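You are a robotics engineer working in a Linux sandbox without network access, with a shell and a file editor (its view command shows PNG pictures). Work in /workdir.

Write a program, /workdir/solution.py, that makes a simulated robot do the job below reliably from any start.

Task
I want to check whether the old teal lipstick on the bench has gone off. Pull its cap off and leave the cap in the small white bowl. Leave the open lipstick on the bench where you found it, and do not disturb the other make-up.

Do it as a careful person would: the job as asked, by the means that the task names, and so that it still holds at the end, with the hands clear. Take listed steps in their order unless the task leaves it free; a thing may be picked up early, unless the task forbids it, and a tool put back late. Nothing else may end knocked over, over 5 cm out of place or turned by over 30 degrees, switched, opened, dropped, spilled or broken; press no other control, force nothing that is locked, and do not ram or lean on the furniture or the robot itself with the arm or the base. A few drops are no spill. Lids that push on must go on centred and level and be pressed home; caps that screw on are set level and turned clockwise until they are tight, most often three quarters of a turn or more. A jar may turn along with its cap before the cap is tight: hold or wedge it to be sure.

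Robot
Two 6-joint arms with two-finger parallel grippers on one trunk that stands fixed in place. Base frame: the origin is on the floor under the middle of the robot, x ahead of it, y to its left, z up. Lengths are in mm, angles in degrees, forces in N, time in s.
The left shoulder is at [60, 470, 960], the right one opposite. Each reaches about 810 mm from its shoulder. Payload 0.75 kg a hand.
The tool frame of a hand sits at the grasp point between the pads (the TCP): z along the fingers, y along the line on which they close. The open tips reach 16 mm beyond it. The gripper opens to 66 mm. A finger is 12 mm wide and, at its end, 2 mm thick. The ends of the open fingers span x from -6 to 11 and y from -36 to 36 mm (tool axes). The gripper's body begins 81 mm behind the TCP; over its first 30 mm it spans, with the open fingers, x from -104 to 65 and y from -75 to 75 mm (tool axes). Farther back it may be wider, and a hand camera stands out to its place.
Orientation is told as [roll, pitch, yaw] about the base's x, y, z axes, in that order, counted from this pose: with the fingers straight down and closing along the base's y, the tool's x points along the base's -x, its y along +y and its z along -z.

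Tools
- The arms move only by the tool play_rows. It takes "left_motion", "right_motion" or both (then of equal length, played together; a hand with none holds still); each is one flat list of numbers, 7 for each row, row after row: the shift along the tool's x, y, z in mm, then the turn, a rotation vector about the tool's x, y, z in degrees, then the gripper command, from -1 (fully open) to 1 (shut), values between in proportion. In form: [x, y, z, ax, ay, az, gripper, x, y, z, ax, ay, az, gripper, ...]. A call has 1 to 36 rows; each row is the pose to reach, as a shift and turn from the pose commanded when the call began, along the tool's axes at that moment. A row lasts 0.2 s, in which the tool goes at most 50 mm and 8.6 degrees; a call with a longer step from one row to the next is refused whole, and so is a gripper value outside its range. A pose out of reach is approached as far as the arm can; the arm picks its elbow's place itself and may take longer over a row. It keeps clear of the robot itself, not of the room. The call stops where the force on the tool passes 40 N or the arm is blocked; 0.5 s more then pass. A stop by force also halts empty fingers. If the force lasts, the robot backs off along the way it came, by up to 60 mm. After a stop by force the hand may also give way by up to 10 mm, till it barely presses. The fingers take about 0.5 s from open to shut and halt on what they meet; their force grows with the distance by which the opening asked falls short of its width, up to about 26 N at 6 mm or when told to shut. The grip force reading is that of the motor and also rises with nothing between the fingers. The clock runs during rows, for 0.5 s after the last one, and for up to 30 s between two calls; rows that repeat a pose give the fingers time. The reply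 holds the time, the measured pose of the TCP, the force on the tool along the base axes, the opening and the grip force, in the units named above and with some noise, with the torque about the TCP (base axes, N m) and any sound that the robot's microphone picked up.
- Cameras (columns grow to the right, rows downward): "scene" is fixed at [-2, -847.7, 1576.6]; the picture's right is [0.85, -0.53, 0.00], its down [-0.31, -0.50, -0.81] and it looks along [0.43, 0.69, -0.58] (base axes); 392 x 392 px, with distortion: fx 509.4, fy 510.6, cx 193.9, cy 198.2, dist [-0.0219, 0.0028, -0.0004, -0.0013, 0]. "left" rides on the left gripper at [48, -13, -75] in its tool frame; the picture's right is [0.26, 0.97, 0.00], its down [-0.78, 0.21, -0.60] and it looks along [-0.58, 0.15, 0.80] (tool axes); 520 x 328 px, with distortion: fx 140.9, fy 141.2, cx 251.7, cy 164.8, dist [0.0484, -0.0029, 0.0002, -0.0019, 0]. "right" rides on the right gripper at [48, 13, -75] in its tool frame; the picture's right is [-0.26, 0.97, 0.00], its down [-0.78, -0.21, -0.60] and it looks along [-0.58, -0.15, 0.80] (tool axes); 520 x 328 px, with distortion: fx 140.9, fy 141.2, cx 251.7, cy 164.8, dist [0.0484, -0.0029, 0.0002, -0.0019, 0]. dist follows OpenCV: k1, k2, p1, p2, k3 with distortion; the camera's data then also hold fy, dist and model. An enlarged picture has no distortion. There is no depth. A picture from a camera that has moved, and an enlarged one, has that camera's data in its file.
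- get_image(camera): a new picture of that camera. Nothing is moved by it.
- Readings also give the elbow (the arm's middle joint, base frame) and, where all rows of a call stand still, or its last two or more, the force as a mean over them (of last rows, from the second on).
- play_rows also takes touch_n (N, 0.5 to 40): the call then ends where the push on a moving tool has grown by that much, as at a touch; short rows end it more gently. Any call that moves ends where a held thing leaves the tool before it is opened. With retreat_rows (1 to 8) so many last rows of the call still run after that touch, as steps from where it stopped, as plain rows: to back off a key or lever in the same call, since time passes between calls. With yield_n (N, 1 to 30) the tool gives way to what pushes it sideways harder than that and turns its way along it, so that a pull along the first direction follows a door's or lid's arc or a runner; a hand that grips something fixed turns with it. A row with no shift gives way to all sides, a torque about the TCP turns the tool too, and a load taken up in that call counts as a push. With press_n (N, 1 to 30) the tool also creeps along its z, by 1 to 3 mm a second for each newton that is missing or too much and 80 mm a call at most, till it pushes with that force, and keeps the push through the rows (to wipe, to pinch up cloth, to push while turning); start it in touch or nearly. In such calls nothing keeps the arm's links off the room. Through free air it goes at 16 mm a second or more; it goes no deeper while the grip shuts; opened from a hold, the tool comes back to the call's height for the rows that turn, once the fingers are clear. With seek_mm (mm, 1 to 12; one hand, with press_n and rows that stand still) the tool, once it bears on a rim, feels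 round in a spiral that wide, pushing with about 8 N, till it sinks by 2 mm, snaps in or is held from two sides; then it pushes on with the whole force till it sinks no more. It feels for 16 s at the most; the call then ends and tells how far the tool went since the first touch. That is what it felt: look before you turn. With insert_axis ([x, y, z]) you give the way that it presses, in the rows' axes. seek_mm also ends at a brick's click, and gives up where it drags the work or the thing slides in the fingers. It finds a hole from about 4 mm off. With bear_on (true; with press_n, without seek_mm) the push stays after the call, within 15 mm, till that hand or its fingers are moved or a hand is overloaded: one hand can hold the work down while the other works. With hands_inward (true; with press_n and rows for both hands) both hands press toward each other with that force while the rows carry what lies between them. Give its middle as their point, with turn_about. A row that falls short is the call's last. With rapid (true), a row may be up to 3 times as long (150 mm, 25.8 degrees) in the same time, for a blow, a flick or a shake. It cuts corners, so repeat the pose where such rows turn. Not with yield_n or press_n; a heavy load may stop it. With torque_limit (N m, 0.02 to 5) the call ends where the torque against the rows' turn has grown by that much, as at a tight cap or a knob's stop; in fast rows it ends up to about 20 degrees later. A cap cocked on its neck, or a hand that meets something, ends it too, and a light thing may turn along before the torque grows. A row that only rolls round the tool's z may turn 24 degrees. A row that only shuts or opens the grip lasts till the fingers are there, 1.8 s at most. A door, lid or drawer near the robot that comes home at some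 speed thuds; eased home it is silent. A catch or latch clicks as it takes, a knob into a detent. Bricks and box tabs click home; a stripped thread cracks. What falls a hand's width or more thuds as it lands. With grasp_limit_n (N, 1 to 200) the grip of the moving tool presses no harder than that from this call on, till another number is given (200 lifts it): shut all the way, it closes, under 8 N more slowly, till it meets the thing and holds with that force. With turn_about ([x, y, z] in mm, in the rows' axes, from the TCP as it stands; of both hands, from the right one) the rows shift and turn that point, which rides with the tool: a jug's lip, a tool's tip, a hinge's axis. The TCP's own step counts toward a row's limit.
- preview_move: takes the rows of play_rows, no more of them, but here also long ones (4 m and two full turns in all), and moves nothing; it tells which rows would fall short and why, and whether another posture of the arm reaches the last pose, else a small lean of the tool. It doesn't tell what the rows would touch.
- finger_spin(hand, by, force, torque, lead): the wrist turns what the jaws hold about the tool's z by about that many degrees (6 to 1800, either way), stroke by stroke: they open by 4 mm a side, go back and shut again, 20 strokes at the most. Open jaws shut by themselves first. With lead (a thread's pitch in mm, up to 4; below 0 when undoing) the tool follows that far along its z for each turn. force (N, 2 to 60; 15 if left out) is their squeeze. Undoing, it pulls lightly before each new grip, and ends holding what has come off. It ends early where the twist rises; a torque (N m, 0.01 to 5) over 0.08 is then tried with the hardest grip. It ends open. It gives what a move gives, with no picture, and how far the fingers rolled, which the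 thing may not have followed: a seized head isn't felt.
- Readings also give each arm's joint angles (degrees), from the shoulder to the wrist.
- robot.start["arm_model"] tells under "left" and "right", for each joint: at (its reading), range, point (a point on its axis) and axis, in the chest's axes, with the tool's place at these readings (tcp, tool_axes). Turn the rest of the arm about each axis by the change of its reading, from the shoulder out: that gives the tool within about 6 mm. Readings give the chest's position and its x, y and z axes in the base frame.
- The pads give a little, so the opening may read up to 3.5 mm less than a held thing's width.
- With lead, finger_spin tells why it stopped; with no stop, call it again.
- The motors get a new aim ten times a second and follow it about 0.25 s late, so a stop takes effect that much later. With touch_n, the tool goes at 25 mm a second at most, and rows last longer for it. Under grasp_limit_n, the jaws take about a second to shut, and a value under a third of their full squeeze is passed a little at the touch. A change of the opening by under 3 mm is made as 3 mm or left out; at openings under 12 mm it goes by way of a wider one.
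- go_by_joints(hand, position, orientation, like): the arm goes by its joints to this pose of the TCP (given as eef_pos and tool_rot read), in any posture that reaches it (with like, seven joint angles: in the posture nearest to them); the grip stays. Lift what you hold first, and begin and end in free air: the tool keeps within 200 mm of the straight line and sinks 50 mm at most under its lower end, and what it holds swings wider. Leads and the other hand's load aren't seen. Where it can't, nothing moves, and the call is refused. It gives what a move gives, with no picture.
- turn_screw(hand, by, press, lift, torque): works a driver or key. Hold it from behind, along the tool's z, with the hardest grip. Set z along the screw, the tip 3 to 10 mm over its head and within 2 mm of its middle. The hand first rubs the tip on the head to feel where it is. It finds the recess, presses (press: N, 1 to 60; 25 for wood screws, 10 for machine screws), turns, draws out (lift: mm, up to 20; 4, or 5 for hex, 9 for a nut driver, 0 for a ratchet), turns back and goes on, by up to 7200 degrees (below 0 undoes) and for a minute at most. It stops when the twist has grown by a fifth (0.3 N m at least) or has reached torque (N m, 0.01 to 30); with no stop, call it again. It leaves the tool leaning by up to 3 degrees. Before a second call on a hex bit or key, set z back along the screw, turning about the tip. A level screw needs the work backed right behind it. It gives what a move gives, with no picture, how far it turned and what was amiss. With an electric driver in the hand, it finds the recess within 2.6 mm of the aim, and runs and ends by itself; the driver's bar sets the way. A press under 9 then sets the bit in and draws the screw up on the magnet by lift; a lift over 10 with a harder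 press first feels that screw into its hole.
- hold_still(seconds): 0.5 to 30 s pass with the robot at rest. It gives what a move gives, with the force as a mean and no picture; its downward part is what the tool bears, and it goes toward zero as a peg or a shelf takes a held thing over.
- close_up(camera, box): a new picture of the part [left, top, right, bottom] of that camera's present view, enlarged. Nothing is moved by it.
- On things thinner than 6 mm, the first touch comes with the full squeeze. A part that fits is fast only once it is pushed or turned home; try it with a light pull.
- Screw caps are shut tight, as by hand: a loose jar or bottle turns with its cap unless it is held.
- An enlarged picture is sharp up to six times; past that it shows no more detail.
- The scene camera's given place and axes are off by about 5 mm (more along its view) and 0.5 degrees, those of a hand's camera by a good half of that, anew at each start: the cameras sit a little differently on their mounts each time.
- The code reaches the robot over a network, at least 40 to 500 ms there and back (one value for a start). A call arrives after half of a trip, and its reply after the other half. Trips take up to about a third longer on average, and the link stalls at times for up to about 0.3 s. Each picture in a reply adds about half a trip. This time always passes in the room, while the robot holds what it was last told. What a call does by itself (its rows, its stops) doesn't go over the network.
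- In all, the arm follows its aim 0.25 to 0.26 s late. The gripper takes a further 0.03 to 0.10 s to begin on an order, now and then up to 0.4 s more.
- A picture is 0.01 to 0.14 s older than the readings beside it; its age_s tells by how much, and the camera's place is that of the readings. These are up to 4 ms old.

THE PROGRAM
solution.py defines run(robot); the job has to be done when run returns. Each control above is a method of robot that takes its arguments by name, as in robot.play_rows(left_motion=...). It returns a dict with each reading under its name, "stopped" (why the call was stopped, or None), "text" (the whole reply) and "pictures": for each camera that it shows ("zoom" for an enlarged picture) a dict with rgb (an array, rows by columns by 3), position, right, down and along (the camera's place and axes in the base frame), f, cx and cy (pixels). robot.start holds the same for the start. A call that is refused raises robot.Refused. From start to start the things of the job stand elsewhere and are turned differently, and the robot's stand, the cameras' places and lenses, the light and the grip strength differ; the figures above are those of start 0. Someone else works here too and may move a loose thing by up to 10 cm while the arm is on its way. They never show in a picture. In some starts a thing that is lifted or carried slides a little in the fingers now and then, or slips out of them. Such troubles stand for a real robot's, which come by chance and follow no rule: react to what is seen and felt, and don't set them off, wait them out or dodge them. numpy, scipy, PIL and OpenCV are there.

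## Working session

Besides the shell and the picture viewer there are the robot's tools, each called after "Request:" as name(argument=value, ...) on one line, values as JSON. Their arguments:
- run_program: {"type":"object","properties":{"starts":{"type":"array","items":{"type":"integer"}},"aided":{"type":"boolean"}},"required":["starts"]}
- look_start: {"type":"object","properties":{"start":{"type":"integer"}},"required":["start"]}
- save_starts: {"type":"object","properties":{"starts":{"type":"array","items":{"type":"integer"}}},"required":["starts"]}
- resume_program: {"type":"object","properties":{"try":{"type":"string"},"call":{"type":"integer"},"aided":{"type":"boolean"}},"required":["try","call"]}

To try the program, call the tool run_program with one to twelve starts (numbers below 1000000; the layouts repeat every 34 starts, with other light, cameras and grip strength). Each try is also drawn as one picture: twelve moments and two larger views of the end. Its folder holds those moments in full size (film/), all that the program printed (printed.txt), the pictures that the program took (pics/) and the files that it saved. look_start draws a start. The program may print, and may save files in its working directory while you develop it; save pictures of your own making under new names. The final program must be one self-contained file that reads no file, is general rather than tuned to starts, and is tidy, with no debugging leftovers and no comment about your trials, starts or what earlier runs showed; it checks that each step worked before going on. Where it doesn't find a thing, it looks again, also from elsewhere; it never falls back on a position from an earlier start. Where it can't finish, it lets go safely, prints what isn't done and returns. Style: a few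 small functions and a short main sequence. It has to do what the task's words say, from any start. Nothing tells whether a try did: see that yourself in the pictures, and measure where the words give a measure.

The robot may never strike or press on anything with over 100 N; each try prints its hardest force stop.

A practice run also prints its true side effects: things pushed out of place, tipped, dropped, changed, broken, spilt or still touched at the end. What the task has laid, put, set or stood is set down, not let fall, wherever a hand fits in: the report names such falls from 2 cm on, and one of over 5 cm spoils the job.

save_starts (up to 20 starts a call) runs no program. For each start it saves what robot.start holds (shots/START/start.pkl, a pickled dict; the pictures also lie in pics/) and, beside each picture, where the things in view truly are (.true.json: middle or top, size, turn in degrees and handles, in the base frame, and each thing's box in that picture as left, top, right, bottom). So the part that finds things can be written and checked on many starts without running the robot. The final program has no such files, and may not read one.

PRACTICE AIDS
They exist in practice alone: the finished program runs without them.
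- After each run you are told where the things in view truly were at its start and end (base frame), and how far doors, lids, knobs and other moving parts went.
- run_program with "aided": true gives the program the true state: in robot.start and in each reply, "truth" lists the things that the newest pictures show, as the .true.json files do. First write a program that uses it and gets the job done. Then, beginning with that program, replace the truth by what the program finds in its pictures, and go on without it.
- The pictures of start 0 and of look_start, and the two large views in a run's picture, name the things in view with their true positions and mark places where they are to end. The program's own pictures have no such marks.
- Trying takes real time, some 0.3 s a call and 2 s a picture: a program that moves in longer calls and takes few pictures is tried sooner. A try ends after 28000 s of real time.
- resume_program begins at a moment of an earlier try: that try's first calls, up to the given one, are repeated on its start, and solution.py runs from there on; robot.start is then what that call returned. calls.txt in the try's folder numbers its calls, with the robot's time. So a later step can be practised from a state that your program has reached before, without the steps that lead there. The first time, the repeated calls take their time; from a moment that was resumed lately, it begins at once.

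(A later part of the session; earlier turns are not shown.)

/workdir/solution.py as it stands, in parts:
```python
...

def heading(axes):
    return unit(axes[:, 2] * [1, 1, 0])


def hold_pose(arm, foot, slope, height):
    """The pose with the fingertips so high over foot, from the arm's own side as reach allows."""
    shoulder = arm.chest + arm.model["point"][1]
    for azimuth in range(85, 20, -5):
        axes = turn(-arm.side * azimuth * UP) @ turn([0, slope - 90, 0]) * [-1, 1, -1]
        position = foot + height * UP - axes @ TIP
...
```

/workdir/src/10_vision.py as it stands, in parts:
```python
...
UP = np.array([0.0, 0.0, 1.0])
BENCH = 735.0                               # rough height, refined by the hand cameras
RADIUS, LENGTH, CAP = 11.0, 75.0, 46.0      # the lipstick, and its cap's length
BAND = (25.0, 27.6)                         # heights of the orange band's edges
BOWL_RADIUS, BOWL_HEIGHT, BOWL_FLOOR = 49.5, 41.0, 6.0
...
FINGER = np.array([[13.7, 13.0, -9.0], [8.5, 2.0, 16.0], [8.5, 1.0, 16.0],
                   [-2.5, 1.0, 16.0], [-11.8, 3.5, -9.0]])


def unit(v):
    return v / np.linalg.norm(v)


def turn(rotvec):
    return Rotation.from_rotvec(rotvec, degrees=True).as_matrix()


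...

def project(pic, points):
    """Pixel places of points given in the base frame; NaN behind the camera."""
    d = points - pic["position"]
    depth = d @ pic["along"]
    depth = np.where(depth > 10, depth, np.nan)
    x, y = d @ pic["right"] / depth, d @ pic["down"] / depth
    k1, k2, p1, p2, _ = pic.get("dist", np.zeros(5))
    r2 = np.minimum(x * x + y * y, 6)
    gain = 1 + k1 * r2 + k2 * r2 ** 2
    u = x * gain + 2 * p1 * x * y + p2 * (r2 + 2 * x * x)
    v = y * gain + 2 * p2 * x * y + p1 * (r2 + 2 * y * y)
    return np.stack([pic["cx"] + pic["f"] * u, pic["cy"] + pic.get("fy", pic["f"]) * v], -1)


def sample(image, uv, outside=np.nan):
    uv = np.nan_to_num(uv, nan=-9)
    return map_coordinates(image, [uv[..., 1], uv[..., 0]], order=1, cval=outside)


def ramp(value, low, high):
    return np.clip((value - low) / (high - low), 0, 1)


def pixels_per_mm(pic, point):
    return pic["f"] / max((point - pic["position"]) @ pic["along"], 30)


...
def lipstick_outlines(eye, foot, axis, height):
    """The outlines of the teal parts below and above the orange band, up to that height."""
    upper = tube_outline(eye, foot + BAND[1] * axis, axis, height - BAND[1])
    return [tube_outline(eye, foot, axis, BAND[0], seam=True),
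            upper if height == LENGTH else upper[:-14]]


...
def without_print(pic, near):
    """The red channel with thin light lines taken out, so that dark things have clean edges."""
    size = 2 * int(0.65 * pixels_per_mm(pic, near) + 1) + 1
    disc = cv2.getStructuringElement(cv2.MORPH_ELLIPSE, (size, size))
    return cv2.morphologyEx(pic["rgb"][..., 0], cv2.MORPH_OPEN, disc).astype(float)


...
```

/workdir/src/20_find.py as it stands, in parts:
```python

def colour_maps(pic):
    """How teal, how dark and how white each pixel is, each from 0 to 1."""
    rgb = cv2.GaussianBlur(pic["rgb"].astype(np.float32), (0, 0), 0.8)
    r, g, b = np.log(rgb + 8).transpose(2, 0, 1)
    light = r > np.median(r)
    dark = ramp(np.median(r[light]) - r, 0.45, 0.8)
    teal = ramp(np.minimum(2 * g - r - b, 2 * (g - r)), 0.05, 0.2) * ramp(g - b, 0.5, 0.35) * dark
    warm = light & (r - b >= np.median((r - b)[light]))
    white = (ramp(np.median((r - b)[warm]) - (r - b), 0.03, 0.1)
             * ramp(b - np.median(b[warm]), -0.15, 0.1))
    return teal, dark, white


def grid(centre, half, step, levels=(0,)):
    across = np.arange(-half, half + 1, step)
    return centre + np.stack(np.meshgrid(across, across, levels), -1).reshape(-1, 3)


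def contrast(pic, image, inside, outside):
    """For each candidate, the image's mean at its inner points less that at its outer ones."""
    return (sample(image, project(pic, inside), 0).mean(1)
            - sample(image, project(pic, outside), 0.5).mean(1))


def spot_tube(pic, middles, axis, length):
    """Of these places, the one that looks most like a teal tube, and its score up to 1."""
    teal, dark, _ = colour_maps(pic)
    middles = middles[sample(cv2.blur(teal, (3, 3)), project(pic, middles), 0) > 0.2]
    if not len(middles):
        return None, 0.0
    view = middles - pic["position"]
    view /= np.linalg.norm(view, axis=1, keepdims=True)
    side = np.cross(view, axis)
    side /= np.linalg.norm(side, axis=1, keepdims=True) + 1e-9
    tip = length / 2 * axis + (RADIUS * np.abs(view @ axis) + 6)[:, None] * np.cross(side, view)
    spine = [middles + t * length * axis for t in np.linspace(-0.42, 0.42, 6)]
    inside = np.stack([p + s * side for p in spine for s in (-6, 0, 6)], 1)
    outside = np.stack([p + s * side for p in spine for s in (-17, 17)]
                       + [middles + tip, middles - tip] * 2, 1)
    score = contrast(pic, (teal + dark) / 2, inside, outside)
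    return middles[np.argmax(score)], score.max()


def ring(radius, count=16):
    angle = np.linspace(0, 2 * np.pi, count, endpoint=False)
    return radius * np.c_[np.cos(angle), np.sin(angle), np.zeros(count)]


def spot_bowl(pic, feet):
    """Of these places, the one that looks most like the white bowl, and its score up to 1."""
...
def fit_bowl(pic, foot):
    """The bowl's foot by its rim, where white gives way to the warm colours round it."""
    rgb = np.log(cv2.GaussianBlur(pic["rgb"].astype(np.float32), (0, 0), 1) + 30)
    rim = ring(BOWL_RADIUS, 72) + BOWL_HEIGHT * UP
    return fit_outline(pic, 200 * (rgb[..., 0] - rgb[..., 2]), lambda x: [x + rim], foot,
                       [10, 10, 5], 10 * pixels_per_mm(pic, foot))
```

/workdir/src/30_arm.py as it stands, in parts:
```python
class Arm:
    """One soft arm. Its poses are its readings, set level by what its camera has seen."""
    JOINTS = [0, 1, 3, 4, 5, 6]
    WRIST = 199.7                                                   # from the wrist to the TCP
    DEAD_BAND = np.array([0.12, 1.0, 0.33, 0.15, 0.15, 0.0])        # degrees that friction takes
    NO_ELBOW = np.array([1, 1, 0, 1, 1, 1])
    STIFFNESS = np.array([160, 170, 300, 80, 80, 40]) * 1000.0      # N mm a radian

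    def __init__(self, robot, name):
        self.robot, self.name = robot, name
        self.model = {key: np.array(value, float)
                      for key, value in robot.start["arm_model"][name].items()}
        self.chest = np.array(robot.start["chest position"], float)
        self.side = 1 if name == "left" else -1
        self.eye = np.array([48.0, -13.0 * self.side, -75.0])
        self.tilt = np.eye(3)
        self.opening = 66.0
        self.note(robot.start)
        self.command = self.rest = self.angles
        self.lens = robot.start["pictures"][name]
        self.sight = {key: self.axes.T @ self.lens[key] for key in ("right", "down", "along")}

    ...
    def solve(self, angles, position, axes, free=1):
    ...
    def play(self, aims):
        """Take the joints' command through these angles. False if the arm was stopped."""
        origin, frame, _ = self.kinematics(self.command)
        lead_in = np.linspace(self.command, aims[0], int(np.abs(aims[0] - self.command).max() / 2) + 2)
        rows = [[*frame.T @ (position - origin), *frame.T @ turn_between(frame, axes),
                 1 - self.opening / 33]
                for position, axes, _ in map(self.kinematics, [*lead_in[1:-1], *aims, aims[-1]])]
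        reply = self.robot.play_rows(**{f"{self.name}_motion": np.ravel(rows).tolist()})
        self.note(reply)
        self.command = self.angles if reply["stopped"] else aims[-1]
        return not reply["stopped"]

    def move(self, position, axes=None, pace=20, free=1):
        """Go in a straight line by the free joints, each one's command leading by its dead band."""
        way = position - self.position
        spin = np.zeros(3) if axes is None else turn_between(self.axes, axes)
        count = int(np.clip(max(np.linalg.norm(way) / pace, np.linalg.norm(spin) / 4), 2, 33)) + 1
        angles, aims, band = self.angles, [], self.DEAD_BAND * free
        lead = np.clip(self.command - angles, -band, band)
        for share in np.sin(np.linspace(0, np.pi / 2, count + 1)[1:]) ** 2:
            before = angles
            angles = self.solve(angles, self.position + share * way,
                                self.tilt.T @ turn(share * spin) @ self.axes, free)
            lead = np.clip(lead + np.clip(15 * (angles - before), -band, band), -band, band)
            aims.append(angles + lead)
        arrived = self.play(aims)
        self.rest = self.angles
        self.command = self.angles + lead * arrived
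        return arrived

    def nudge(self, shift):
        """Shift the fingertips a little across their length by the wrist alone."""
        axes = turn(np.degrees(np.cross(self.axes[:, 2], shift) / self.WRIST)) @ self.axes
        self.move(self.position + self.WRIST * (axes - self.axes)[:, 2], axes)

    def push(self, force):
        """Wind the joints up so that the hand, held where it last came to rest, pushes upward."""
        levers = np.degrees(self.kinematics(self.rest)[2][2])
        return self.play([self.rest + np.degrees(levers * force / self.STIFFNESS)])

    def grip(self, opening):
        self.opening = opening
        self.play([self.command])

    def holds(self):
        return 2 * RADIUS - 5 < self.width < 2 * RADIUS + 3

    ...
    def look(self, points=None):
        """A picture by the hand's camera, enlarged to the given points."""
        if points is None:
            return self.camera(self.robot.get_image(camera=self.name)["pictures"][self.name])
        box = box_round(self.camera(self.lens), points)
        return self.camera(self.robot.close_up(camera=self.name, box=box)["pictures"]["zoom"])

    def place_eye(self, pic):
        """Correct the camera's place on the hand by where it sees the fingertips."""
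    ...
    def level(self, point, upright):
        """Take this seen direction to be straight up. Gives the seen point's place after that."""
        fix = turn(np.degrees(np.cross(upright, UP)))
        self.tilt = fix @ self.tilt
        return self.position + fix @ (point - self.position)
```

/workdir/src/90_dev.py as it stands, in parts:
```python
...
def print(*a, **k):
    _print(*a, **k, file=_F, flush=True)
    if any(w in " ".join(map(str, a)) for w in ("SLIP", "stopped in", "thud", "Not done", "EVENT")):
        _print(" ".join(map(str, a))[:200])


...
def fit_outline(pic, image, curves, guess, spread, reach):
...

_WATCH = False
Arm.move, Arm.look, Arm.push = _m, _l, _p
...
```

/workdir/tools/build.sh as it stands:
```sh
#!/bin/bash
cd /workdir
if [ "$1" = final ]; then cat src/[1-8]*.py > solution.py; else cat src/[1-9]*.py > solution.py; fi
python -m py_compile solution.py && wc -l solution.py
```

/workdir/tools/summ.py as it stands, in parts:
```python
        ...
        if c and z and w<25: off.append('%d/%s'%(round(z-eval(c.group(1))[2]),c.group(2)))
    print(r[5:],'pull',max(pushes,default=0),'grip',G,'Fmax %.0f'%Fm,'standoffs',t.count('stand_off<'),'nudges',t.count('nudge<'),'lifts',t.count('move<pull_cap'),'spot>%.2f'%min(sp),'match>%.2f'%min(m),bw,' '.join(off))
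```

View /workdir/view/a.png

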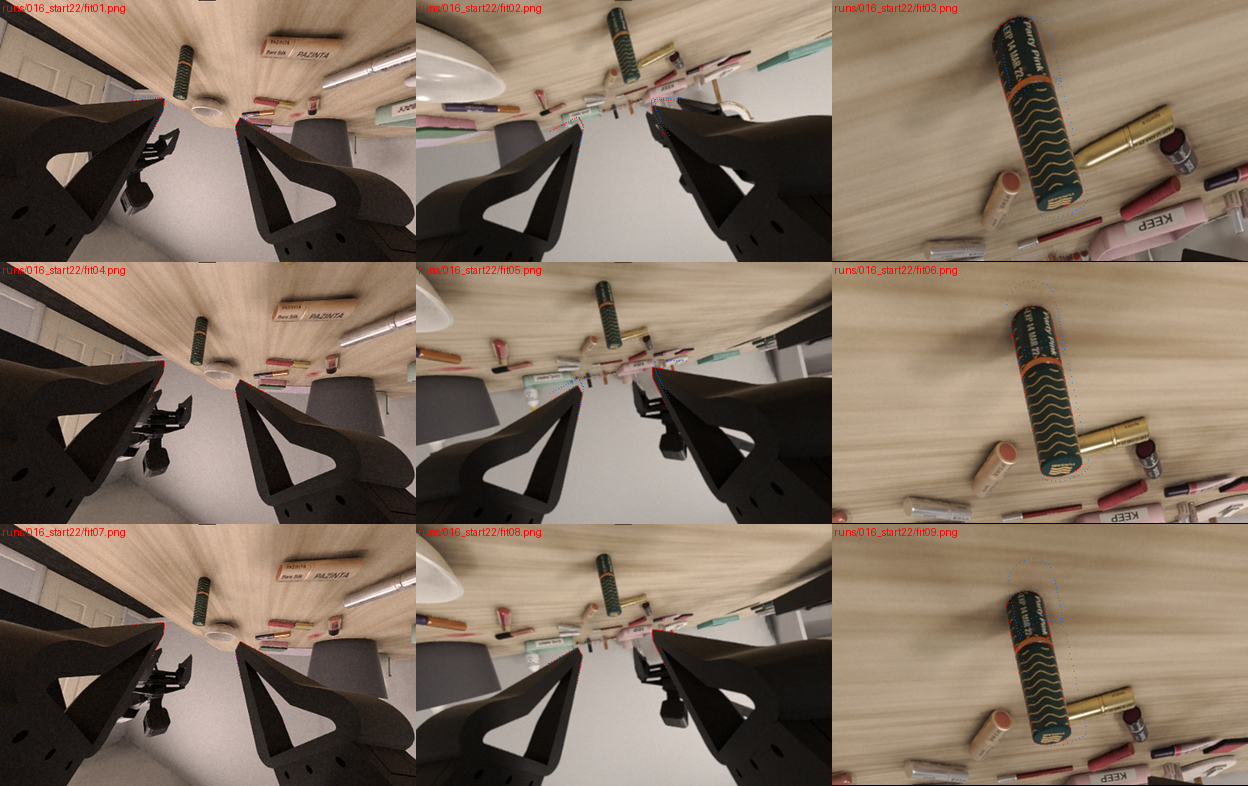

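```bash
cd /workdir && cat > tools/lipviews.py <<'E'
import pickle,glob,re,sys,json,numpy as np,cv2
exec(open('src/10_vision.py').read()+open('src/20_find.py').read())
V=[]
for r in sorted(glob.glob('runs/01[4-9]_*')+glob.glob('runs/0[2-9]?_*')):
    try: L=pickle.load(open(r+'/log.pkl','rb'))
    except Exception: continue
    txt=open((glob.glob(r+'/log.txt')+[r+'/printed.txt'])[0]).read()
    m0=re.search(r'START lipstick(\[.*?\])',txt) or re.search(r' lipstick(\[.*?\])',txt)
    if not m0: continue
    foot=np.array(eval(m0.group(1)),float)-[0,0,14]
    for m in re.finditer(r'\[(\d+)\] look<find_lipstick',txt):
        e=[l for l in L if l['n']==int(m.group(1))][0]
        V.append((r[5:]+e['name'][0],e['pic'],foot))
for s in range(34):
    c=pickle.load(open(f'shots/{s}/start.pkl','rb'))['pictures']['scene']
    T=[np.array(t['centre'])-[0,0,14] for t in json.load(open(f'shots/{s}/pics/000_scene.true.json'))['things'] if t['name']=='lipstick' and t.get('tilt')==0]
    if T: V.append((f'scene{s}',c,T[0]))
pickle.dump(V,open('view/lipviews.pkl','wb'));print(len(V))
out=[]
for n,p,f in V:
    rgb=cv2.GaussianBlur(p['rgb'].astype(np.float32),(0,0),.8);lg=np.log(rgb+8)
    G=grid(f+37.5*UP,30,3,(-12,-6,0,6,12))
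    g=globals();old=colour_maps
    g['colour_maps']=lambda q:(old(q)[1],old(q)[1],None)
    mid,sc=spot_tube(p,G,UP,75);g['colour_maps']=old
    P=np.array([mid+t*UP for t in np.linspace(-30,30,30)]);uv=project(p,P)
    c=np.median([sample(lg[...,k],uv) for k in range(3)],1)
    r,gg,b=lg.transpose(2,0,1);light=r>np.median(r);warm=light&(r-b>=np.median((r-b)[light]));w=np.median(lg[warm],0)
    out.append((n[-1] if n[0]!='s' else 's',c[0]-c[1],c[2]-c[1],w[0]-w[1],w[2]-w[1],c[0]-w[0],c[1]-w[1],c[2]-w[2]))
np.set_printoptions(precision=2,suppress=True,linewidth=160)
for k in 'lrs':
    A=np.array([o[1:] for o in out if o[0]==k]);A=np.c_[A,A[:,0]-A[:,2],A[:,1]-A[:,3]]
    print(k,len(A),'cols: lip r-g b-g | wood r-g b-g | lip-wood r g b | rel r-g b-g');print(np.percentile(A,[0,10,50,90,100],axis=0))
E
python tools/lipviews.py
```

```text
98
l 32 cols: lip r-g b-g | wood r-g b-g | lip-wood r g b | rel r-g b-g
[[-0.18 -0.24 -0.04 -0.17 -1.36 -1.22 -1.23 -0.15 -0.09]
 [-0.06 -0.22  0.06 -0.17 -1.19 -1.09 -1.16 -0.14 -0.08]
 [-0.02 -0.17  0.09 -0.1  -1.12 -1.   -1.07 -0.11 -0.07]
 [ 0.03 -0.11  0.17 -0.06 -1.06 -0.95 -1.02 -0.09 -0.04]
 [ 0.07  0.    0.18  0.01 -1.01 -0.91 -0.97 -0.07 -0.01]]
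r 32 cols: lip r-g b-g | wood r-g b-g | lip-wood r g b | rel r-g b-g
[[-0.16 -0.25 -0.03 -0.16 -1.35 -1.25 -1.31 -0.15 -0.11]
 [-0.08 -0.22  0.02 -0.16 -1.28 -1.15 -1.19 -0.14 -0.08]
 [-0.03 -0.15  0.08 -0.1  -1.19 -1.07 -1.14 -0.12 -0.05]
 [-0.01 -0.1   0.11 -0.06 -1.08 -0.96 -1.01 -0.09 -0.02]
 [ 0.01 -0.03  0.12 -0.01 -1.03 -0.89 -0.93 -0.07  0.01]]
s 34 cols: lip r-g b-g | wood r-g b-g | lip-wood r g b | rel r-g b-g
[[-0.2  -0.19  0.03 -0.16 -1.31 -1.12 -1.15 -0.29 -0.04]
 [-0.16 -0.16  0.06 -0.14 -1.24 -1.02 -1.06 -0.25 -0.03]
 [-0.13 -0.12  0.09 -0.11 -1.17 -0.96 -0.97 -0.21 -0.01]
 [-0.08 -0.05  0.11 -0.07 -1.05 -0.85 -0.88 -0.18  0.02]
 [-0.01 -0.02  0.13 -0.03 -0.98 -0.84 -0.8  -0.13  0.03]]
```

```bash
cd /workdir && python - <<'E'
s=open('src/20_find.py').read()
a=s.index('def colour_maps');b=s.index('def grid')
s=s[:a]+'''def colour_maps(pic):
    """How teal, how dark and how white each pixel is beside the bench's wood, from 0 to 1."""
    rgb = cv2.GaussianBlur(pic["rgb"].astype(np.float32), (0, 0), 0.8)
    light = rgb[rgb[..., 0] >= np.median(rgb[..., 0])] + 1
    warmth = light[:, 0] / light[:, 2]
    wood = np.median(light[warmth >= np.median(warmth)], 0)
    r, g, b = np.log((rgb / wood + 0.05) / 1.05).transpose(2, 0, 1)
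    dark = ramp(-r, 0.45, 0.8)
    teal = ramp(np.minimum(2 * g - r - b, 2 * (g - r)), 0.04, 0.15) * ramp(g - b, 0.4, 0.25) * dark
    return teal, dark, ramp(b - r, 0.03, 0.1) * ramp(b, -0.15, 0.1)


'''+s[b:]
open('src/20_find.py','w').write(s)
E
cat > tools/testspot.py <<'E'
import sys,pickle,time,json
exec(open('src/10_vision.py').read()+open('src/20_find.py').read())
np.set_printoptions(precision=2,suppress=True,linewidth=160)
R={}
for n,c,F in pickle.load(open('view/lipviews.pkl','rb')):
    t=time.time();sc=n[0]=='s'
    G=grid(np.array([520,0,772.5]),210,3) if sc else grid(F+37.5*UP,180,3,(-12,-4,4,12))
    b,q=spot_tube(c,G,UP,75);t=time.time()-t
    d=np.linalg.norm(np.cross(G-b,unit(b-c['position'])),axis=1)
    b2,q2=spot_tube(c,G[d>45],UP,75)
    R.setdefault('s' if sc else n[-1],[]).append((q,q2,np.linalg.norm(b-F-37.5*UP),t))
    if q<.55 or q2>.33 or np.linalg.norm(b-F-37.5*UP)>35: print(n,b-F-37.5*UP,'%.2f'%q,b2,'%.2f'%q2)
for k,v in R.items(): print(k);print(np.percentile(v,[0,10,50,90,100],axis=0).T)
E
python tools/testspot.py; python tools/testbowl.py | awk '{print}' | sed -E 's/\[[^]]*\]//g' | tr '\n' ';' | sed 's/01._start//g; s/ 0.0.s//g'
```

```text
014_start0l [-12.   6.  -4.] 0.93 [533.  -88.  760.5] 0.45
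014_start0r [  0.  12. -12.] 0.92 [548.   98.  760.5] 0.48
014_start0l [ -9.   0. -12.] 0.95 [530.  -88.  760.5] 0.44
014_start0r [-9. -9.  4.] 0.97 [539.   86.  768.5] 0.49
014_start1l [12. -6. -4.] 0.97 [606.  -55.  776.5] 0.45
014_start1r [12. 18. -4.] 0.93 [606.  101.  784.5] 0.49
014_start11l [-12.  15.  -4.] 0.88 [ 492.  -114.   760.5] 0.36
014_start11r [  0. -12.   4.] 0.89 [516.   63.  760.5] 0.48
014_start11l [-9. -3. -4.] 0.85 [ 498.  -120.   768.5] 0.37
014_start11r [  3.   9. -12.] 0.88 [519.   54.  760.5] 0.49
014_start12l [-12.  27.  12.] 0.96 [530.  -67.  776.5] 0.45
014_start12r [  0.  15. -12.] 0.89 [539.   98.  760.5] 0.43
014_start5l [  0.   3. -12.] 0.94 [501.  -32.  768.5] 0.39
014_start5r [ -3.  -6. -12.] 0.96 [501.  106.  760.5] 0.47
014_start7l [-3.  3.  4.] 0.87 [587.  -80.  760.5] 0.41
014_start7r [  0.   9. -12.] 0.94 [587.  109.  768.5] 0.51
015_start10l [3. 9. 4.] 0.93 [593.  -59.  768.5] 0.51
015_start10r [ 3.  0. -4.] 0.92 [596.  100.  776.5] 0.50
015_start13l [-3. -3.  4.] 0.84 [ 548.  -118.   760.5] 0.36
015_start13r [ -6.  -6. -12.] 0.90 [536.   59.  768.5] 0.35
015_start14l [-9.  9. -4.] 0.93 [498.  -35.  776.5] 0.40
015_start14r [ -9.   6. -12.] 0.82 [495.  115.  760.5] 0.41
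015_start15l [ 6. -6. -4.] 0.93 [593.  -71.  760.5] 0.47
015_start15r [-12.  -6. -12.] 0.89 [566.   94.  768.5] 0.38
015_start16l [  0.  -3. -12.] 0.99 [ 510.  -120.   760.5] 0.46
015_start16r [  3.  18. -12.] 0.94 [513.   39.  776.5] 0.48
015_start17l [-3.  9. -4.] 0.89 [ 504.  -120.   760.5] 0.35
015_start17r [-6. -9.  4.] 0.91 [507.   69.  760.5] 0.41
015_start6l [12.  9. 12.] 0.94 [540.  -71.  768.5] 0.45
015_start6r [  3.  -3. -12.] 0.93 [516.  109.  760.5] 0.53
015_start9l [-9.  6. -4.] 0.92 [578.  -49.  760.5] 0.41
015_start9r [ -3.  -3. -12.] 0.95 [578.  113.  760.5] 0.51
016_start18r [18.  9.  4.] 0.95 [540.  160.  768.5] 0.45
016_start18l [-9. -3. -4.] 0.95 [501.  -62.  760.5] 0.53
016_start18r [18.  3.  4.] 0.95 [540.  112.  784.5] 0.50
016_start19l [-12.  18.   4.] 0.96 [539.  -82.  760.5] 0.35
016_start19r [ 3.  0. -4.] 0.93 [557.   98.  760.5] 0.48
016_start20l [ 0. 15. 12.] 0.89 [ 551.  -103.   768.5] 0.42
016_start20r [6. 6. 4.] 0.93 [554.  137.  760.5] 0.49
016_start21r [ 3. -9.  4.] 0.90 [545.   86.  768.5] 0.51
016_start22l [-18. -15. -12.] 0.87 [557.  -71.  760.5] 0.44
016_start22l [-18.  12.   4.] 0.91 [566.  -74.  760.5] 0.42
016_start22r [-15.   9.  -4.] 0.96 [584.  124.  760.5] 0.47
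016_start22l [-18.   9.   4.] 0.90 [566.  -68.  768.5] 0.39
016_start22r [-18.  12. -12.] 0.95 [578.  121.  760.5] 0.43
016_start22l [-18.  12.   4.] 0.89 [563.  -59.  768.5] 0.40
016_start22r [-18.  12. -12.] 0.95 [569.   94.  776.5] 0.39
016_start23l [-6.  9.  4.] 0.97 [ 507.  -120.   776.5] 0.42
016_start23r [ -9. -21.   4.] 0.94 [501.   21.  776.5] 0.42
016_start24l [ 0.  9. 12.] 0.92 [600.  -82.  768.5] 0.41
016_start24r [-15.  -3. -12.] 0.94 [576.   98.  760.5] 0.50
016_start25l [-9. 12.  4.] 0.86 [ 527.  -106.   760.5] 0.38
016_start25r [  0.   0. -12.] 0.92 [542.   59.  768.5] 0.58
016_start26l [6. 6. 4.] 0.93 [596.  -62.  768.5] 0.39
016_start26r [ 18.  21. -12.] 0.93 [605.   94.  784.5] 0.52
016_start27l [-3.  0. -4.] 0.95 [ 545.  -100.   760.5] 0.44
016_start27r [ 6. -3. -4.] 0.89 [554.   62.  776.5] 0.51
016_start28l [-12.   6. -12.] 0.90 [ 483.  -111.   760.5] 0.38
016_start28r [-12.   9. -12.] 0.94 [486.   54.  760.5] 0.46
016_start9l [ -6.  -3. -12.] 0.96 [578.  -46.  760.5] 0.45
016_start9r [ -3.   0. -12.] 0.94 [587.  113.  760.5] 0.51
l
[[ 0.84  0.86  0.92  0.96  0.99]
 [ 0.    0.35  0.41  0.46  0.53]
 [ 5.    9.38 13.87 22.   31.89]
 [ 0.01  0.01  0.01  0.01  0.02]]
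r
[[ 0.82  0.89  0.93  0.95  0.97]
 [ 0.26  0.4   0.48  0.51  0.58]
 [ 5.    9.47 15.73 23.08 30.15]
 [ 0.01  0.01  0.01  0.02  0.02]]
s
[[ 0.57  0.84  0.9   0.92  0.94]
 [-0.14  0.    0.    0.2   0.26]
 [ 2.83  3.45  9.61 17.39 23.09]
 [ 0.01  0.01  0.01  0.01  0.01]]
0  0.78  0.94 | other 0.20;0  0.75  0.92 | other 0.18;1  0.73  0.68 | other 0.20;1  0.70  0.71 | other 0.20;11  0.72  0.62 | other 0.21;11  0.84  0.60 | other 0.18;12  0.80  0.76 | other 0.25;12  0.79  0.85 | other 0.37;5  0.72  0.83 | other 0.23;5  0.81  0.90 | other 0.24;7  0.79  0.76 | other 0.30;7  0.63  0.69 | other 0.24;10  0.78  0.78 | other 0.21;10  0.69  0.68 | other 0.21;13  0.78  0.90 | other 0.20;13  0.76  0.79 | other 0.29;14  0.70  0.88 | other 0.29;14  0.68  0.78 | other 0.23;15  0.78  0.75 | other 0.36;15  0.73  0.90 | other 0.26;16  0.71  0.72 | other 0.23;16  0.73  0.65 | other 0.27;17  0.75  0.90 | other 0.20;17  0.79  0.83 | other 0.20;6  0.76  0.89 | other 0.22;6  0.77  0.94 | other 0.21;9  0.79  0.85 | other 0.22;9  0.73  0.88 | other 0.20;0:11 1.00/0.40 1:281 0.32/0.26 2:5 1.00/0.40 3:3 1.00/0.48 4:8 0.99/0.36 5:17 0.99/0.61 6:4 0.99/0.40 7:10 1.00/0.35 8:18 0.98/0.38 9:14 1.00/0.45 10:11 0.98/0.48 11:1 1.00/0.42 12:7 0.99/0.40 13:6 0.99/0.49 14:7 0.99/0.41 15:4 1.00/0.39 16:4 1.00/0.45 17:4 1.00/0.40 18:13 1.00/0.38 19:6 0.99/0.32 20:4 0.99/0.43 21:5 0.99/0.47 22:17 0.98/0.32 23:8 0.99/0.42 24:490 0.46/0.41 25:14 1.00/0.52 26:11 1.00/0.42 27:10 1.00/0.55 28:12 1.00/0.48 29:10 1.00/0.50 30:4 1.00/0.53 31:7 1.00/0.49 32:6 1.00/0.54 33:8 1.00/0.38;
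```

```bash
cd /workdir && sed -i 's/dark = ramp(-r, 0.45, 0.8)/dark = ramp(-np.minimum(r, b), 0.45, 0.8)/' src/20_find.py && python tools/testspot.py | tail -15 && cat > tools/testend.py <<'E'
import pickle,glob,re,sys,json,numpy as np,cv2
exec(open('src/10_vision.py').read()+open('src/20_find.py').read())
tiles=[];o=[]
for r in sorted(glob.glob('runs/01[4-6]_*')):
    L=pickle.load(open(r+'/log.pkl','rb'))
    txt=open((glob.glob(r+'/log.txt')+[r+'/printed.txt'])[0]).read()
    fits=re.findall(r'fit\d+ \[(.*?)\]',txt[:txt.index('pull_cap')]);foot=np.array(fits[-1].split()[:3],float)
    p=[l for l in L if l['name']=='left'][-1]['pic']
    s1=spot_tube(p,grid(foot+52*UP,9,3,(-4,0,4)),UP,CAP)[1];s2=spot_tube(p,grid(foot+36*UP,9,3,(-4,0,4)),UP,71)[1];s3=spot_tube(p,grid(foot+14*UP,9,3,(-4,0,4)),UP,28)[1]
    p0=[l for l in L if l['name']=='left' and 'dist' in l['pic']][-2]['pic']
    c1=spot_tube(p0,grid(foot+52*UP,15,3,(-8,0,8)),UP,CAP)[1]
    bowl=np.array(re.findall(r'fit\d+ \[(.*?)\]',txt)[-1].split(),float)
    q=L[-1]['pic'];b,sc=spot_bowl(q,grid(bowl,160,4,(-6,6)));b,m=fit_bowl(q,b)
    disc=np.vstack([ring(x) for x in(10,20,30,40)])+b+BOWL_HEIGHT*UP
    t=sample(colour_maps(q)[0],project(q,disc),0).mean()
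    o.append('%s cap %.2f (capped %.2f) whole %.2f base %.2f | bowl %.2f %.2f teal %.2f'%(r[7:],s1,c1,s2,s3,sc,m,t))
    if len(tiles)<6 and r[-1] in '9028': tiles.append(np.vstack([p['rgb'][:170,150:370],(np.dstack(colour_maps(p))*255).astype('u1')[:170,150:370]]))
print('\n'.join(o));cv2.imwrite('view/a.png',np.hstack(tiles)[...,::-1])
E
python tools/testend.py
```

```text
l
[[ 0.84  0.86  0.91  0.95  0.98]
 [ 0.    0.34  0.4   0.45  0.53]
 [ 5.83 10.3  15.15 22.4  31.89]
 [ 0.01  0.01  0.02  0.02  0.02]]
r
[[ 0.82  0.88  0.92  0.94  0.96]
 [ 0.33  0.37  0.48  0.52  0.56]
 [ 4.    6.03 15.84 21.84 24.74]
 [ 0.01  0.02  0.02  0.02  0.02]]
s
[[ 0.59  0.85  0.9   0.92  0.94]
 [-0.14  0.    0.    0.2   0.26]
 [ 2.83  5.1   8.6  17.7  26.08]
 [ 0.01  0.01  0.01  0.01  0.01]]
4_start0 cap 0.00 (capped 0.93) whole 0.00 base 0.69 | bowl 0.77 1.00 teal 0.17
4_start1 cap 0.00 (capped 0.93) whole 0.00 base 0.71 | bowl 0.75 0.75 teal 0.13
4_start11 cap 0.00 (capped 0.86) whole 0.00 base 0.61 | bowl 0.76 0.64 teal 0.15
4_start12 cap 0.00 (capped 0.92) whole 0.00 base 0.78 | bowl 0.82 0.92 teal 0.19
4_start5 cap 0.00 (capped 0.89) whole 0.00 base 0.69 | bowl 0.81 1.00 teal 0.17
4_start7 cap 0.00 (capped 0.82) whole 0.00 base 0.62 | bowl 0.80 0.82 teal 0.18
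5_start10 cap 0.00 (capped 0.91) whole 0.00 base 0.71 | bowl 0.81 0.81 teal 0.12
5_start13 cap 0.00 (capped 0.84) whole 0.00 base 0.63 | bowl 0.80 0.90 teal 0.13
5_start14 cap 0.00 (capped 0.88) whole 0.00 base 0.68 | bowl 0.76 1.00 teal 0.15
5_start15 cap 0.00 (capped 0.87) whole 0.00 base 0.68 | bowl 0.87 1.00 teal 0.20
5_start16 cap 0.00 (capped 0.91) whole 0.00 base 0.72 | bowl 0.80 0.81 teal 0.19
5_start17 cap 0.00 (capped 0.90) whole 0.00 base 0.69 | bowl 0.81 1.00 teal 0.15
5_start6 cap 0.00 (capped 0.94) whole 0.00 base 0.71 | bowl 0.76 1.00 teal 0.17
5_start9 cap 0.33 (capped 0.88) whole 0.00 base 0.00 | bowl 0.83 0.97 teal 0.19
6_start18 cap 0.00 (capped 0.90) whole 0.00 base 0.61 | bowl 0.79 0.61 teal 0.16
6_start19 cap 0.00 (capped 0.88) whole 0.00 base 0.70 | bowl 0.81 0.92 teal 0.15
6_start20 cap 0.00 (capped 0.81) whole 0.00 base 0.70 | bowl 0.82 0.69 teal 0.20
6_start21 cap 0.00 (capped 0.83) whole 0.00 base 0.61 | bowl 0.82 0.93 teal 0.16
6_start22 cap 0.00 (capped 0.92) whole 0.00 base 0.65 | bowl 0.82 0.94 teal 0.21
6_start23 cap 0.00 (capped 0.94) whole 0.00 base 0.76 | bowl 0.77 0.97 teal 0.17
6_start24 cap 0.00 (capped 0.88) whole 0.00 base 0.71 | bowl 0.68 0.93 teal 0.14
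6_start25 cap 0.00 (capped 0.91) whole 0.00 base 0.62 | bowl 0.79 0.94 teal 0.19
6_start26 cap 0.00 (capped 0.85) whole 0.00 base 0.65 | bowl 0.81 0.76 teal 0.14
6_start27 cap 0.00 (capped 0.87) whole 0.00 base 0.64 | bowl 0.80 0.92 teal 0.15
6_start28 cap 0.00 (capped 0.91) whole 0.00 base 0.68 | bowl 0.75 1.00 teal 0.19
6_start9 cap 0.00 (capped 0.91) whole 0.00 base 0.63 | bowl 0.80 1.00 teal 0.19
```

View /workdir/view/a.png

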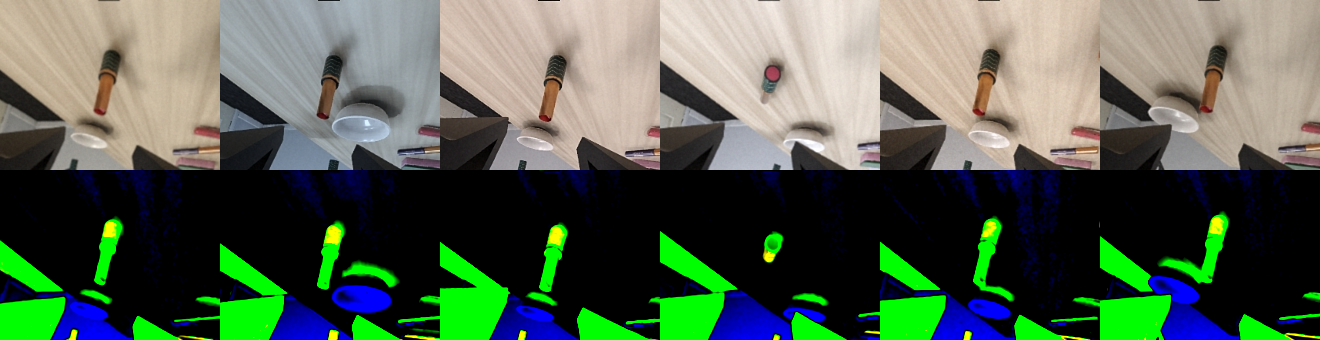

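```bash
cd /workdir && cat > src/40_main.py <<'E'


class Unfinished(Exception):
    """A step could not be done."""


def scene(robot):
    return robot.get_image(camera="scene")["pictures"]["scene"]


def measure_lipstick(arm, foot, reach, height=LENGTH):
    """Measure the standing lipstick, within reach of foot, and level the arm by it."""
    def axis(x):
        return turn(x[3] * ahead + x[4] * np.cross(UP, ahead)) @ UP

    ahead = heading(arm.axes)
    pic = arm.look(grid(foot, RADIUS + reach, 2 * (RADIUS + reach), (-reach, height + reach)))
    middle = foot + height / 2 * UP
    x, match = fit_outline(
        pic, without_print(pic, middle),
        lambda x: lipstick_outlines(pic["position"], x[:3], axis(x), height), np.r_[foot, 0, 0],
        [reach] * 3 + [3, 3 if reach > 8 else 0.3 if height == LENGTH else 0.05],
        reach * pixels_per_mm(pic, middle))
    return arm.level(x[:3], axis(x)) if match > 0.6 else None


def find_lipstick(robot, arms):
    """Hover with both hands by the lipstick. Gives its foot as each hand measures it."""
    guess = None
    for lookout in SHARED + [[0, 0, 0], [-60, -90, 0], [-60, 90, 0]] * 2:
        if guess is None:
            guess = spot_lipstick(scene(robot), SHARED, 210)
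        aim, back = (lookout, 150) if guess is None else (np.r_[guess[:2], BENCH], 65)
        leftward = aim[1] > np.mean([arm.position[1] for arm in arms])
        for arm in arms if leftward else arms[::-1]:
            arm.hover(aim, HOVER, back)
        feet = []
        for arm in arms:
            foot = spot_lipstick(arm.place_eye(arm.look()), aim, 180, (-12, -4, 4, 12))
            feet.append(None if foot is None else measure_lipstick(arm, foot, 10))
        found = [foot for foot in feet if foot is not None]
        guess = np.mean(found, 0) if found else None
        if len(found) == 2 and back == 65 and np.linalg.norm((guess - aim)[:2]) < 35:
            return feet
    raise Unfinished("the teal lipstick was not found standing on the bench")


def take(arm, foot, height):
    """Close in on the lipstick, looking after each step, and grip it so high. Gives its foot."""
    for back in (30, 12, 0, None, None, None):
        position, axes = arm.pose_over(foot, height)
        error = np.abs(axes.T @ (position - arm.position))
        if back is not None or error[2] > 3.5:
            arm.move(position - (back or 0) * axes[:, 2], axes)
        elif error[1] > 1.2 or error[0] > 2:
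            arm.nudge(position - arm.position)
        else:
            break
        foot = measure_lipstick(arm, foot, 8 if back == 30 else 4, min(height + 39, LENGTH))
        if foot is None:
            return None
    if np.linalg.norm(arm.pose_over(foot, height)[0] - arm.position) > 8:
        return None
    arm.grip(0)
    arm.push(-2)
    return foot if arm.holds() else None


def pull_cap(left, right):
    """Pull ever harder while the left hand bears down, then draw the cap off the sleeve."""
    def gap():
        return (right.position - left.position)[2] - apart

    seated, axes, apart = right.position, right.axes, (right.position - left.position)[2]
    for force in np.arange(7, 38, 2.5):
        left.push(-max(force - 7, 3))
        if "pop" not in left.text:
            right.push(force)
        if "pop" in left.text + right.text or gap() > 8:
            break
    left.push(-3)
    for _ in range(4):
        if not (left.holds() and right.holds()):
            break
        # With the arm stretched, the elbow's friction alone would read almost as an overload.
        right.move(seated + 58 * UP, axes, pace=6, free=Arm.NO_ELBOW)
        if gap() > 51 and left.holds():
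            right.move(right.position - 80 * heading(axes))
            return True
    if not left.holds():
        left.grip(OPEN)
    if right.holds():
        right.move(seated, axes, pace=6, free=Arm.NO_ELBOW)
    return False


def open_lipstick(robot, left, right):
    """Take the cap off and leave the rest standing. Gives its foot as the left hand sees it."""
    for _ in range(4):
        left_foot, right_foot = find_lipstick(robot, (left, right))
        foot = None if take(right, right_foot, CAP_HOLD) is None else take(left, left_foot, BASE_HOLD)
        pulled = foot is not None and pull_cap(left, right)
        if not (pulled and right.holds()):
            right.let_go()
        left.let_go(50 if pulled else OPEN)
        if foot is not None and not shows_tube(left.look(), foot + LENGTH * UP, -CAP):
            right.bench, right.over_load = right_foot[2], CAP_HOLD - (LENGTH - CAP)
            return foot
        left.grip(OPEN)
    raise Unfinished("the cap did not come off the lipstick")


def search(robot, arm, spot, hint, name):
    """Hover by what spot finds, trying the hint, the scene camera and other places in turn."""
    for place in [hint, *LOOKOUTS]:
        seen = spot(scene(robot), SHARED, 330) if place is not hint or hint is None else None
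        place = seen if seen is not None else place
        if place is not None:
            place = np.r_[place[:2], arm.bench]
            arm.hover(place, HOVER, 75)
            seen = spot(arm.look(), place, 160)
            if seen is not None:
                return seen
    raise Unfinished(f"{name} was not found")


def set_in_bowl(arm, bowl):
    """Come over the bowl, look at it once more and set the cap down on its floor."""
    arm.hover(bowl, arm.over_load + BOWL_HEIGHT + 17, 15)
    seen = measure_bowl(arm.look(), bowl, 160)
    if seen is None or np.linalg.norm(seen - bowl) > 25:
        return
    for height, pace in ((BOWL_HEIGHT + 14, 20), (BOWL_FLOOR - 2, 10)):
        if arm.holds():
            arm.hover(seen, arm.over_load + height, 0, pace)
    arm.let_go(32)


def pick_up(arm, middle, spot):
    """Take the fallen cap from above, looking again on the way down."""
    arm.grip(46)
    axis = UP
    for height in (95, 90, 40):
        arm.move(*arm.pose_from_above(middle, axis, height))
        middle, seen_axis = spot(arm.look(), middle, 40)
        if middle is None:
            return
        axis = seen_axis if height == 95 else axis
    arm.over_load = 8 + 18 * axis[2]
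    arm.move(*arm.pose_from_above(middle, axis, arm.over_load - 10), pace=8)
    arm.grip(0)
    arm.move(arm.position + 100 * UP, pace=12)
    arm.slope = round(np.degrees(np.arcsin(-arm.axes[2, 2])))


def stow_cap(robot, arm, foot):
    """Bring the cap into the bowl, and take it up again wherever else it gets to."""
    def spot_loose_cap(pic, near, half):
        return spot_cap(pic, np.r_[near[:2], arm.bench], half, foot)

    bowl = measure_bowl(robot.start["pictures"]["scene"], SHARED, 330)
    for _ in range(8):
        lost_at = arm.position
        bowl = search(robot, arm, measure_bowl, bowl, "the white bowl")
        if arm.holds():
            set_in_bowl(arm, bowl)
        elif shows_teal_in_bowl(arm.look(), bowl):
            return
        else:
            middle = search(robot, arm, lambda *view: spot_loose_cap(*view)[0], None, "the fallen cap")
            pick_up(arm, middle, spot_loose_cap)
    raise Unfinished("the cap could not be put in the bowl")


def give_up(left, right):
    """Set down what is held, and take the hands away."""
    if right.holds() and not left.holds():
        right.move(np.r_[right.position[:2], right.bench + right.over_load + 13], pace=10)
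    for arm in (right, left):
        arm.let_go()


def run(robot):
    left, right = Arm(robot, "left", 42), Arm(robot, "right", 35)
    try:
        foot = open_lipstick(robot, left, right)
        left.hover(foot, HOVER, 150)
        stow_cap(robot, right, foot)
        if not shows_tube(left.look(), foot, BAND[1]):
            print("Not done: the open lipstick no longer stands where it was found.")
    except (Unfinished, robot.Refused) as trouble:
        give_up(left, right)
        print(f"Not done: {trouble}.")
E
python - <<'E'
s=open('src/10_vision.py').read()
s=s.replace("""                   [-2.5, 1.0, 16.0], [-11.8, 3.5, -9.0]])
""","""                   [-2.5, 1.0, 16.0], [-11.8, 3.5, -9.0]])
TIP = np.array([8.5, 0.0, 16.0])            # the lower corner of the fingertips, in tool axes
OPEN = 66.0
BASE_HOLD, CAP_HOLD, HOVER = 6, 59, 112     # heights of the fingertips over the bench
SHARED = np.array([520.0, 0.0, BENCH])      # the middle of what both hands reach
LOOKOUTS = SHARED + [[0, -160, 0], [110, -280, 0], [-90, -300, 0], [70, -30, 0], [-40, -40, 0]]
""")
s=s.replace('''def project(pic''','''def heading(axes):
    return unit(axes[:, 2] * [1, 1, 0])


def azimuth(v):
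    return np.degrees(np.arctan2(v[1], v[0]))


def project(pic''')
open('src/10_vision.py','w').write(s)

s=open('src/20_find.py').read()
s=s[:s.index('def spot_tube')]+'''def spot_tube(pic, middles, axes, length):
    """The likeliest of these places and axes for a teal tube: its score up to 1, middle, axis."""
    teal, dark, _ = colour_maps(pic)
    middles = middles[sample(cv2.blur(teal, (3, 3)), project(pic, middles), 0) > 0.2]
    view = middles - pic["position"]
    view /= np.linalg.norm(view, axis=1, keepdims=True)
    best = 0.0, None, None
    for axis in axes if len(middles) else []:
        side = np.cross(view, axis)
        side /= np.linalg.norm(side, axis=1, keepdims=True) + 1e-9
        tip = length / 2 * axis + (RADIUS * np.abs(view @ axis) + 6)[:, None] * np.cross(side, view)
        spine = [middles + t * length * axis for t in np.linspace(-0.42, 0.42, 6)]
        inside = np.stack([p + s * side for p in spine for s in (-6, 0, 6)], 1)
        outside = np.stack([p + s * side for p in spine for s in (-17, 17)]
                           + [middles + tip, middles - tip] * 2, 1)
        score = contrast(pic, (teal + dark) / 2, inside, outside)
        if score.max() > best[0]:
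            best = score.max(), middles[np.argmax(score)], axis
    return best


def spot_lipstick(pic, near, half, levels=(0,)):
    """The foot of the standing, capped lipstick, or None."""
    score, middle, _ = spot_tube(pic, grid(near + LENGTH / 2 * UP, half, 3, levels), [UP], LENGTH)
    return middle - LENGTH / 2 * UP if score > 0.5 else None


def spot_cap(pic, near, half, lipstick):
    """The middle and axis of the loose cap, lying or standing on the bench, or None for both."""
    feet = grid(near, half, 3)
    feet = feet[np.linalg.norm((feet - lipstick)[:, :2], axis=1) > 30]
    score, middle, axis = max(spot_tube(pic, feet + RADIUS * UP, ring(1, 24)[:12], CAP),
                              spot_tube(pic, feet + CAP / 2 * UP, [UP], CAP), key=lambda s: s[0])
    return (middle, axis) if score > 0.55 else (None, None)


def shows_tube(pic, end, length):
    """Whether an upright teal part of that length begins at this point."""
    middles = grid(end + length / 2 * UP, 12, 3, (-5, 0, 5))
    return spot_tube(pic, middles, [UP], abs(length))[0] > 0.45


def ring(radius, count=16):
    angle = np.linspace(0, 2 * np.pi, count, endpoint=False)
    return radius * np.c_[np.cos(angle), np.sin(angle), np.zeros(count)]


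def measure_bowl(pic, near, half):
    """The white bowl's foot, by its rim, where white gives way to warm colours; or None."""
    _, dark, white = colour_maps(pic)
    white = np.maximum(white, dark / 2)             # a hand or the cap may hide part of it
    rims = grid(near + BOWL_HEIGHT * UP, half, 4, (-6, 6))
    rims = rims[sample(cv2.blur(white, (5, 5)), project(pic, rims), 0) > 0.3][:, None]
    inside = np.vstack([ring(20, 6), ring(BOWL_RADIUS - 7)])
    score = contrast(pic, white, rims + inside, rims + ring(BOWL_RADIUS + 9))
    if score.max(initial=0) < 0.55:
        return None
    rim = rims[np.argmax(score), 0]
    rgb = np.log(cv2.GaussianBlur(pic["rgb"].astype(np.float32), (0, 0), 1) + 30)
    rim, match = fit_outline(pic, 200 * (rgb[..., 0] - rgb[..., 2]),
                             lambda x: [x + ring(BOWL_RADIUS, 72)], rim, [10, 10, 5],
                             10 * pixels_per_mm(pic, rim))
    return rim - BOWL_HEIGHT * UP if match > 0.35 else None


def shows_teal_in_bowl(pic, bowl):
    mouth = bowl + BOWL_HEIGHT * UP + np.vstack([ring(radius, 24) for radius in (10, 20, 30, 40)])
    return sample(colour_maps(pic)[0], project(pic, mouth), 0).mean() > 0.03
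'''
open('src/20_find.py','w').write(s)

s=open('src/30_arm.py').read()
s=s.replace("""    def __init__(self, robot, name):
        self.robot, self.name = robot, name
""","""    def __init__(self, robot, name, slope):
        self.robot, self.name = robot, name
        self.slope = self.least_slope = slope       # of the fingers, in degrees below level
        self.bench, self.over_load = BENCH, 0       # over_load: tips over a held thing's underside
""")
s=s.replace("""        self.side = 1""","""        self.shoulder = self.chest + self.model["point"][1]
        self.side = 1""")
s=s.replace("self.opening = 66.0","self.opening = OPEN")
s=s.replace("1 - self.opening / 33]","1 - 2 * self.opening / OPEN]")
s=s.replace("""    DEAD_BAND =""","""    EASY_REACH, FULL_REACH = 574, 590                               # from the shoulder to the wrist
    DEAD_BAND =""")
s=s.replace("2, 33)) + 1","2, 29)) + 1")
s=s.replace("""            before = angles
            angles = self.solve(angles, self.position + share * way,
                                self.tilt.T @ turn(share * spin) @ self.axes, free)
""","""            at, turned = self.position + share * way, self.tilt.T @ turn(share * spin) @ self.axes
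            wrist = self.wrist(at, turned)
            at = at - wrist * max(0, 1 - self.FULL_REACH / np.linalg.norm(wrist))
            before, angles = angles, self.solve(angles, at, turned, free)
""")
s=s.replace('''    def nudge(self''','''    def wrist(self, position, axes):
        return position - self.WRIST * axes[:, 2] - self.shoulder

    def first_in_reach(self, tips, ways):
        """The pose with the fingertips there, by the first azimuth and slope in easy reach."""
        turns = [turn(way * UP) @ turn([0, slope - 90, 0]) * [-1, 1, -1] for way, slope in ways]
        return min(((tips - axes @ TIP, axes) for axes in turns),
                   key=lambda pose: max(np.linalg.norm(self.wrist(*pose)), self.EASY_REACH))

    def pose_over(self, foot, height):
        """The pose with the fingertips so high over foot, from the arm's own side."""
        slopes = [*range(self.slope, self.least_slope, -5), self.least_slope]
        return self.first_in_reach(foot + height * UP, [
            (-self.side * way, slope) for slope in slopes for way in range(85, 20, -5)])

    def pose_from_above(self, point, axis, height):
        """A steep pose so high over the bench at point, with the jaws across this axis."""
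        outward = azimuth(point - self.shoulder)
        off = 0 if axis[2] else (azimuth(axis) - outward + 89.9) % 180 - 89.9
        return self.first_in_reach(np.r_[point[:2], self.bench + height], [
            (outward + off - np.clip(off, -slack, slack), slope)
            for slope, slack in ((75, 0), (65, 0), (60, 15), (55, 25), (50, 25), (45, 25))])

    def hover(self, foot, height, back, pace=20):
        position, axes = self.pose_over(foot, height)
        self.move(position - back * heading(axes), axes, pace)

    def let_go(self, opening=OPEN):
        """Open the hand, and take it straight up and then back."""
        self.grip(opening)
        self.move(self.position + 30 * UP, pace=10)
        high = np.r_[self.position[:2], max(self.position[2], BENCH + 130)]
        self.move(high - 60 * heading(self.axes))

    def nudge(self''')
open('src/30_arm.py','w').write(s)

s=open('src/90_dev.py').read()
s=s.replace('''_WATCH = False''','''_st, _mb, _sh = spot_tube, measure_bowl, shows_teal_in_bowl


def spot_tube(pic, middles, axes, length):
    r = _st(pic, middles, axes, length)
    print(f"    tube{length:.0f} {r[1]} {r[2]} {r[0]:.2f}")
    return r


def measure_bowl(*a):
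    r = _mb(*a)
    print("    bowl", r)
    return r


_WATCH = False''')
open('src/90_dev.py','w').write(s)
E
tools/build.sh; python -m pyflakes solution.py 2>/dev/null | head
```

```text
717 solution.py
```

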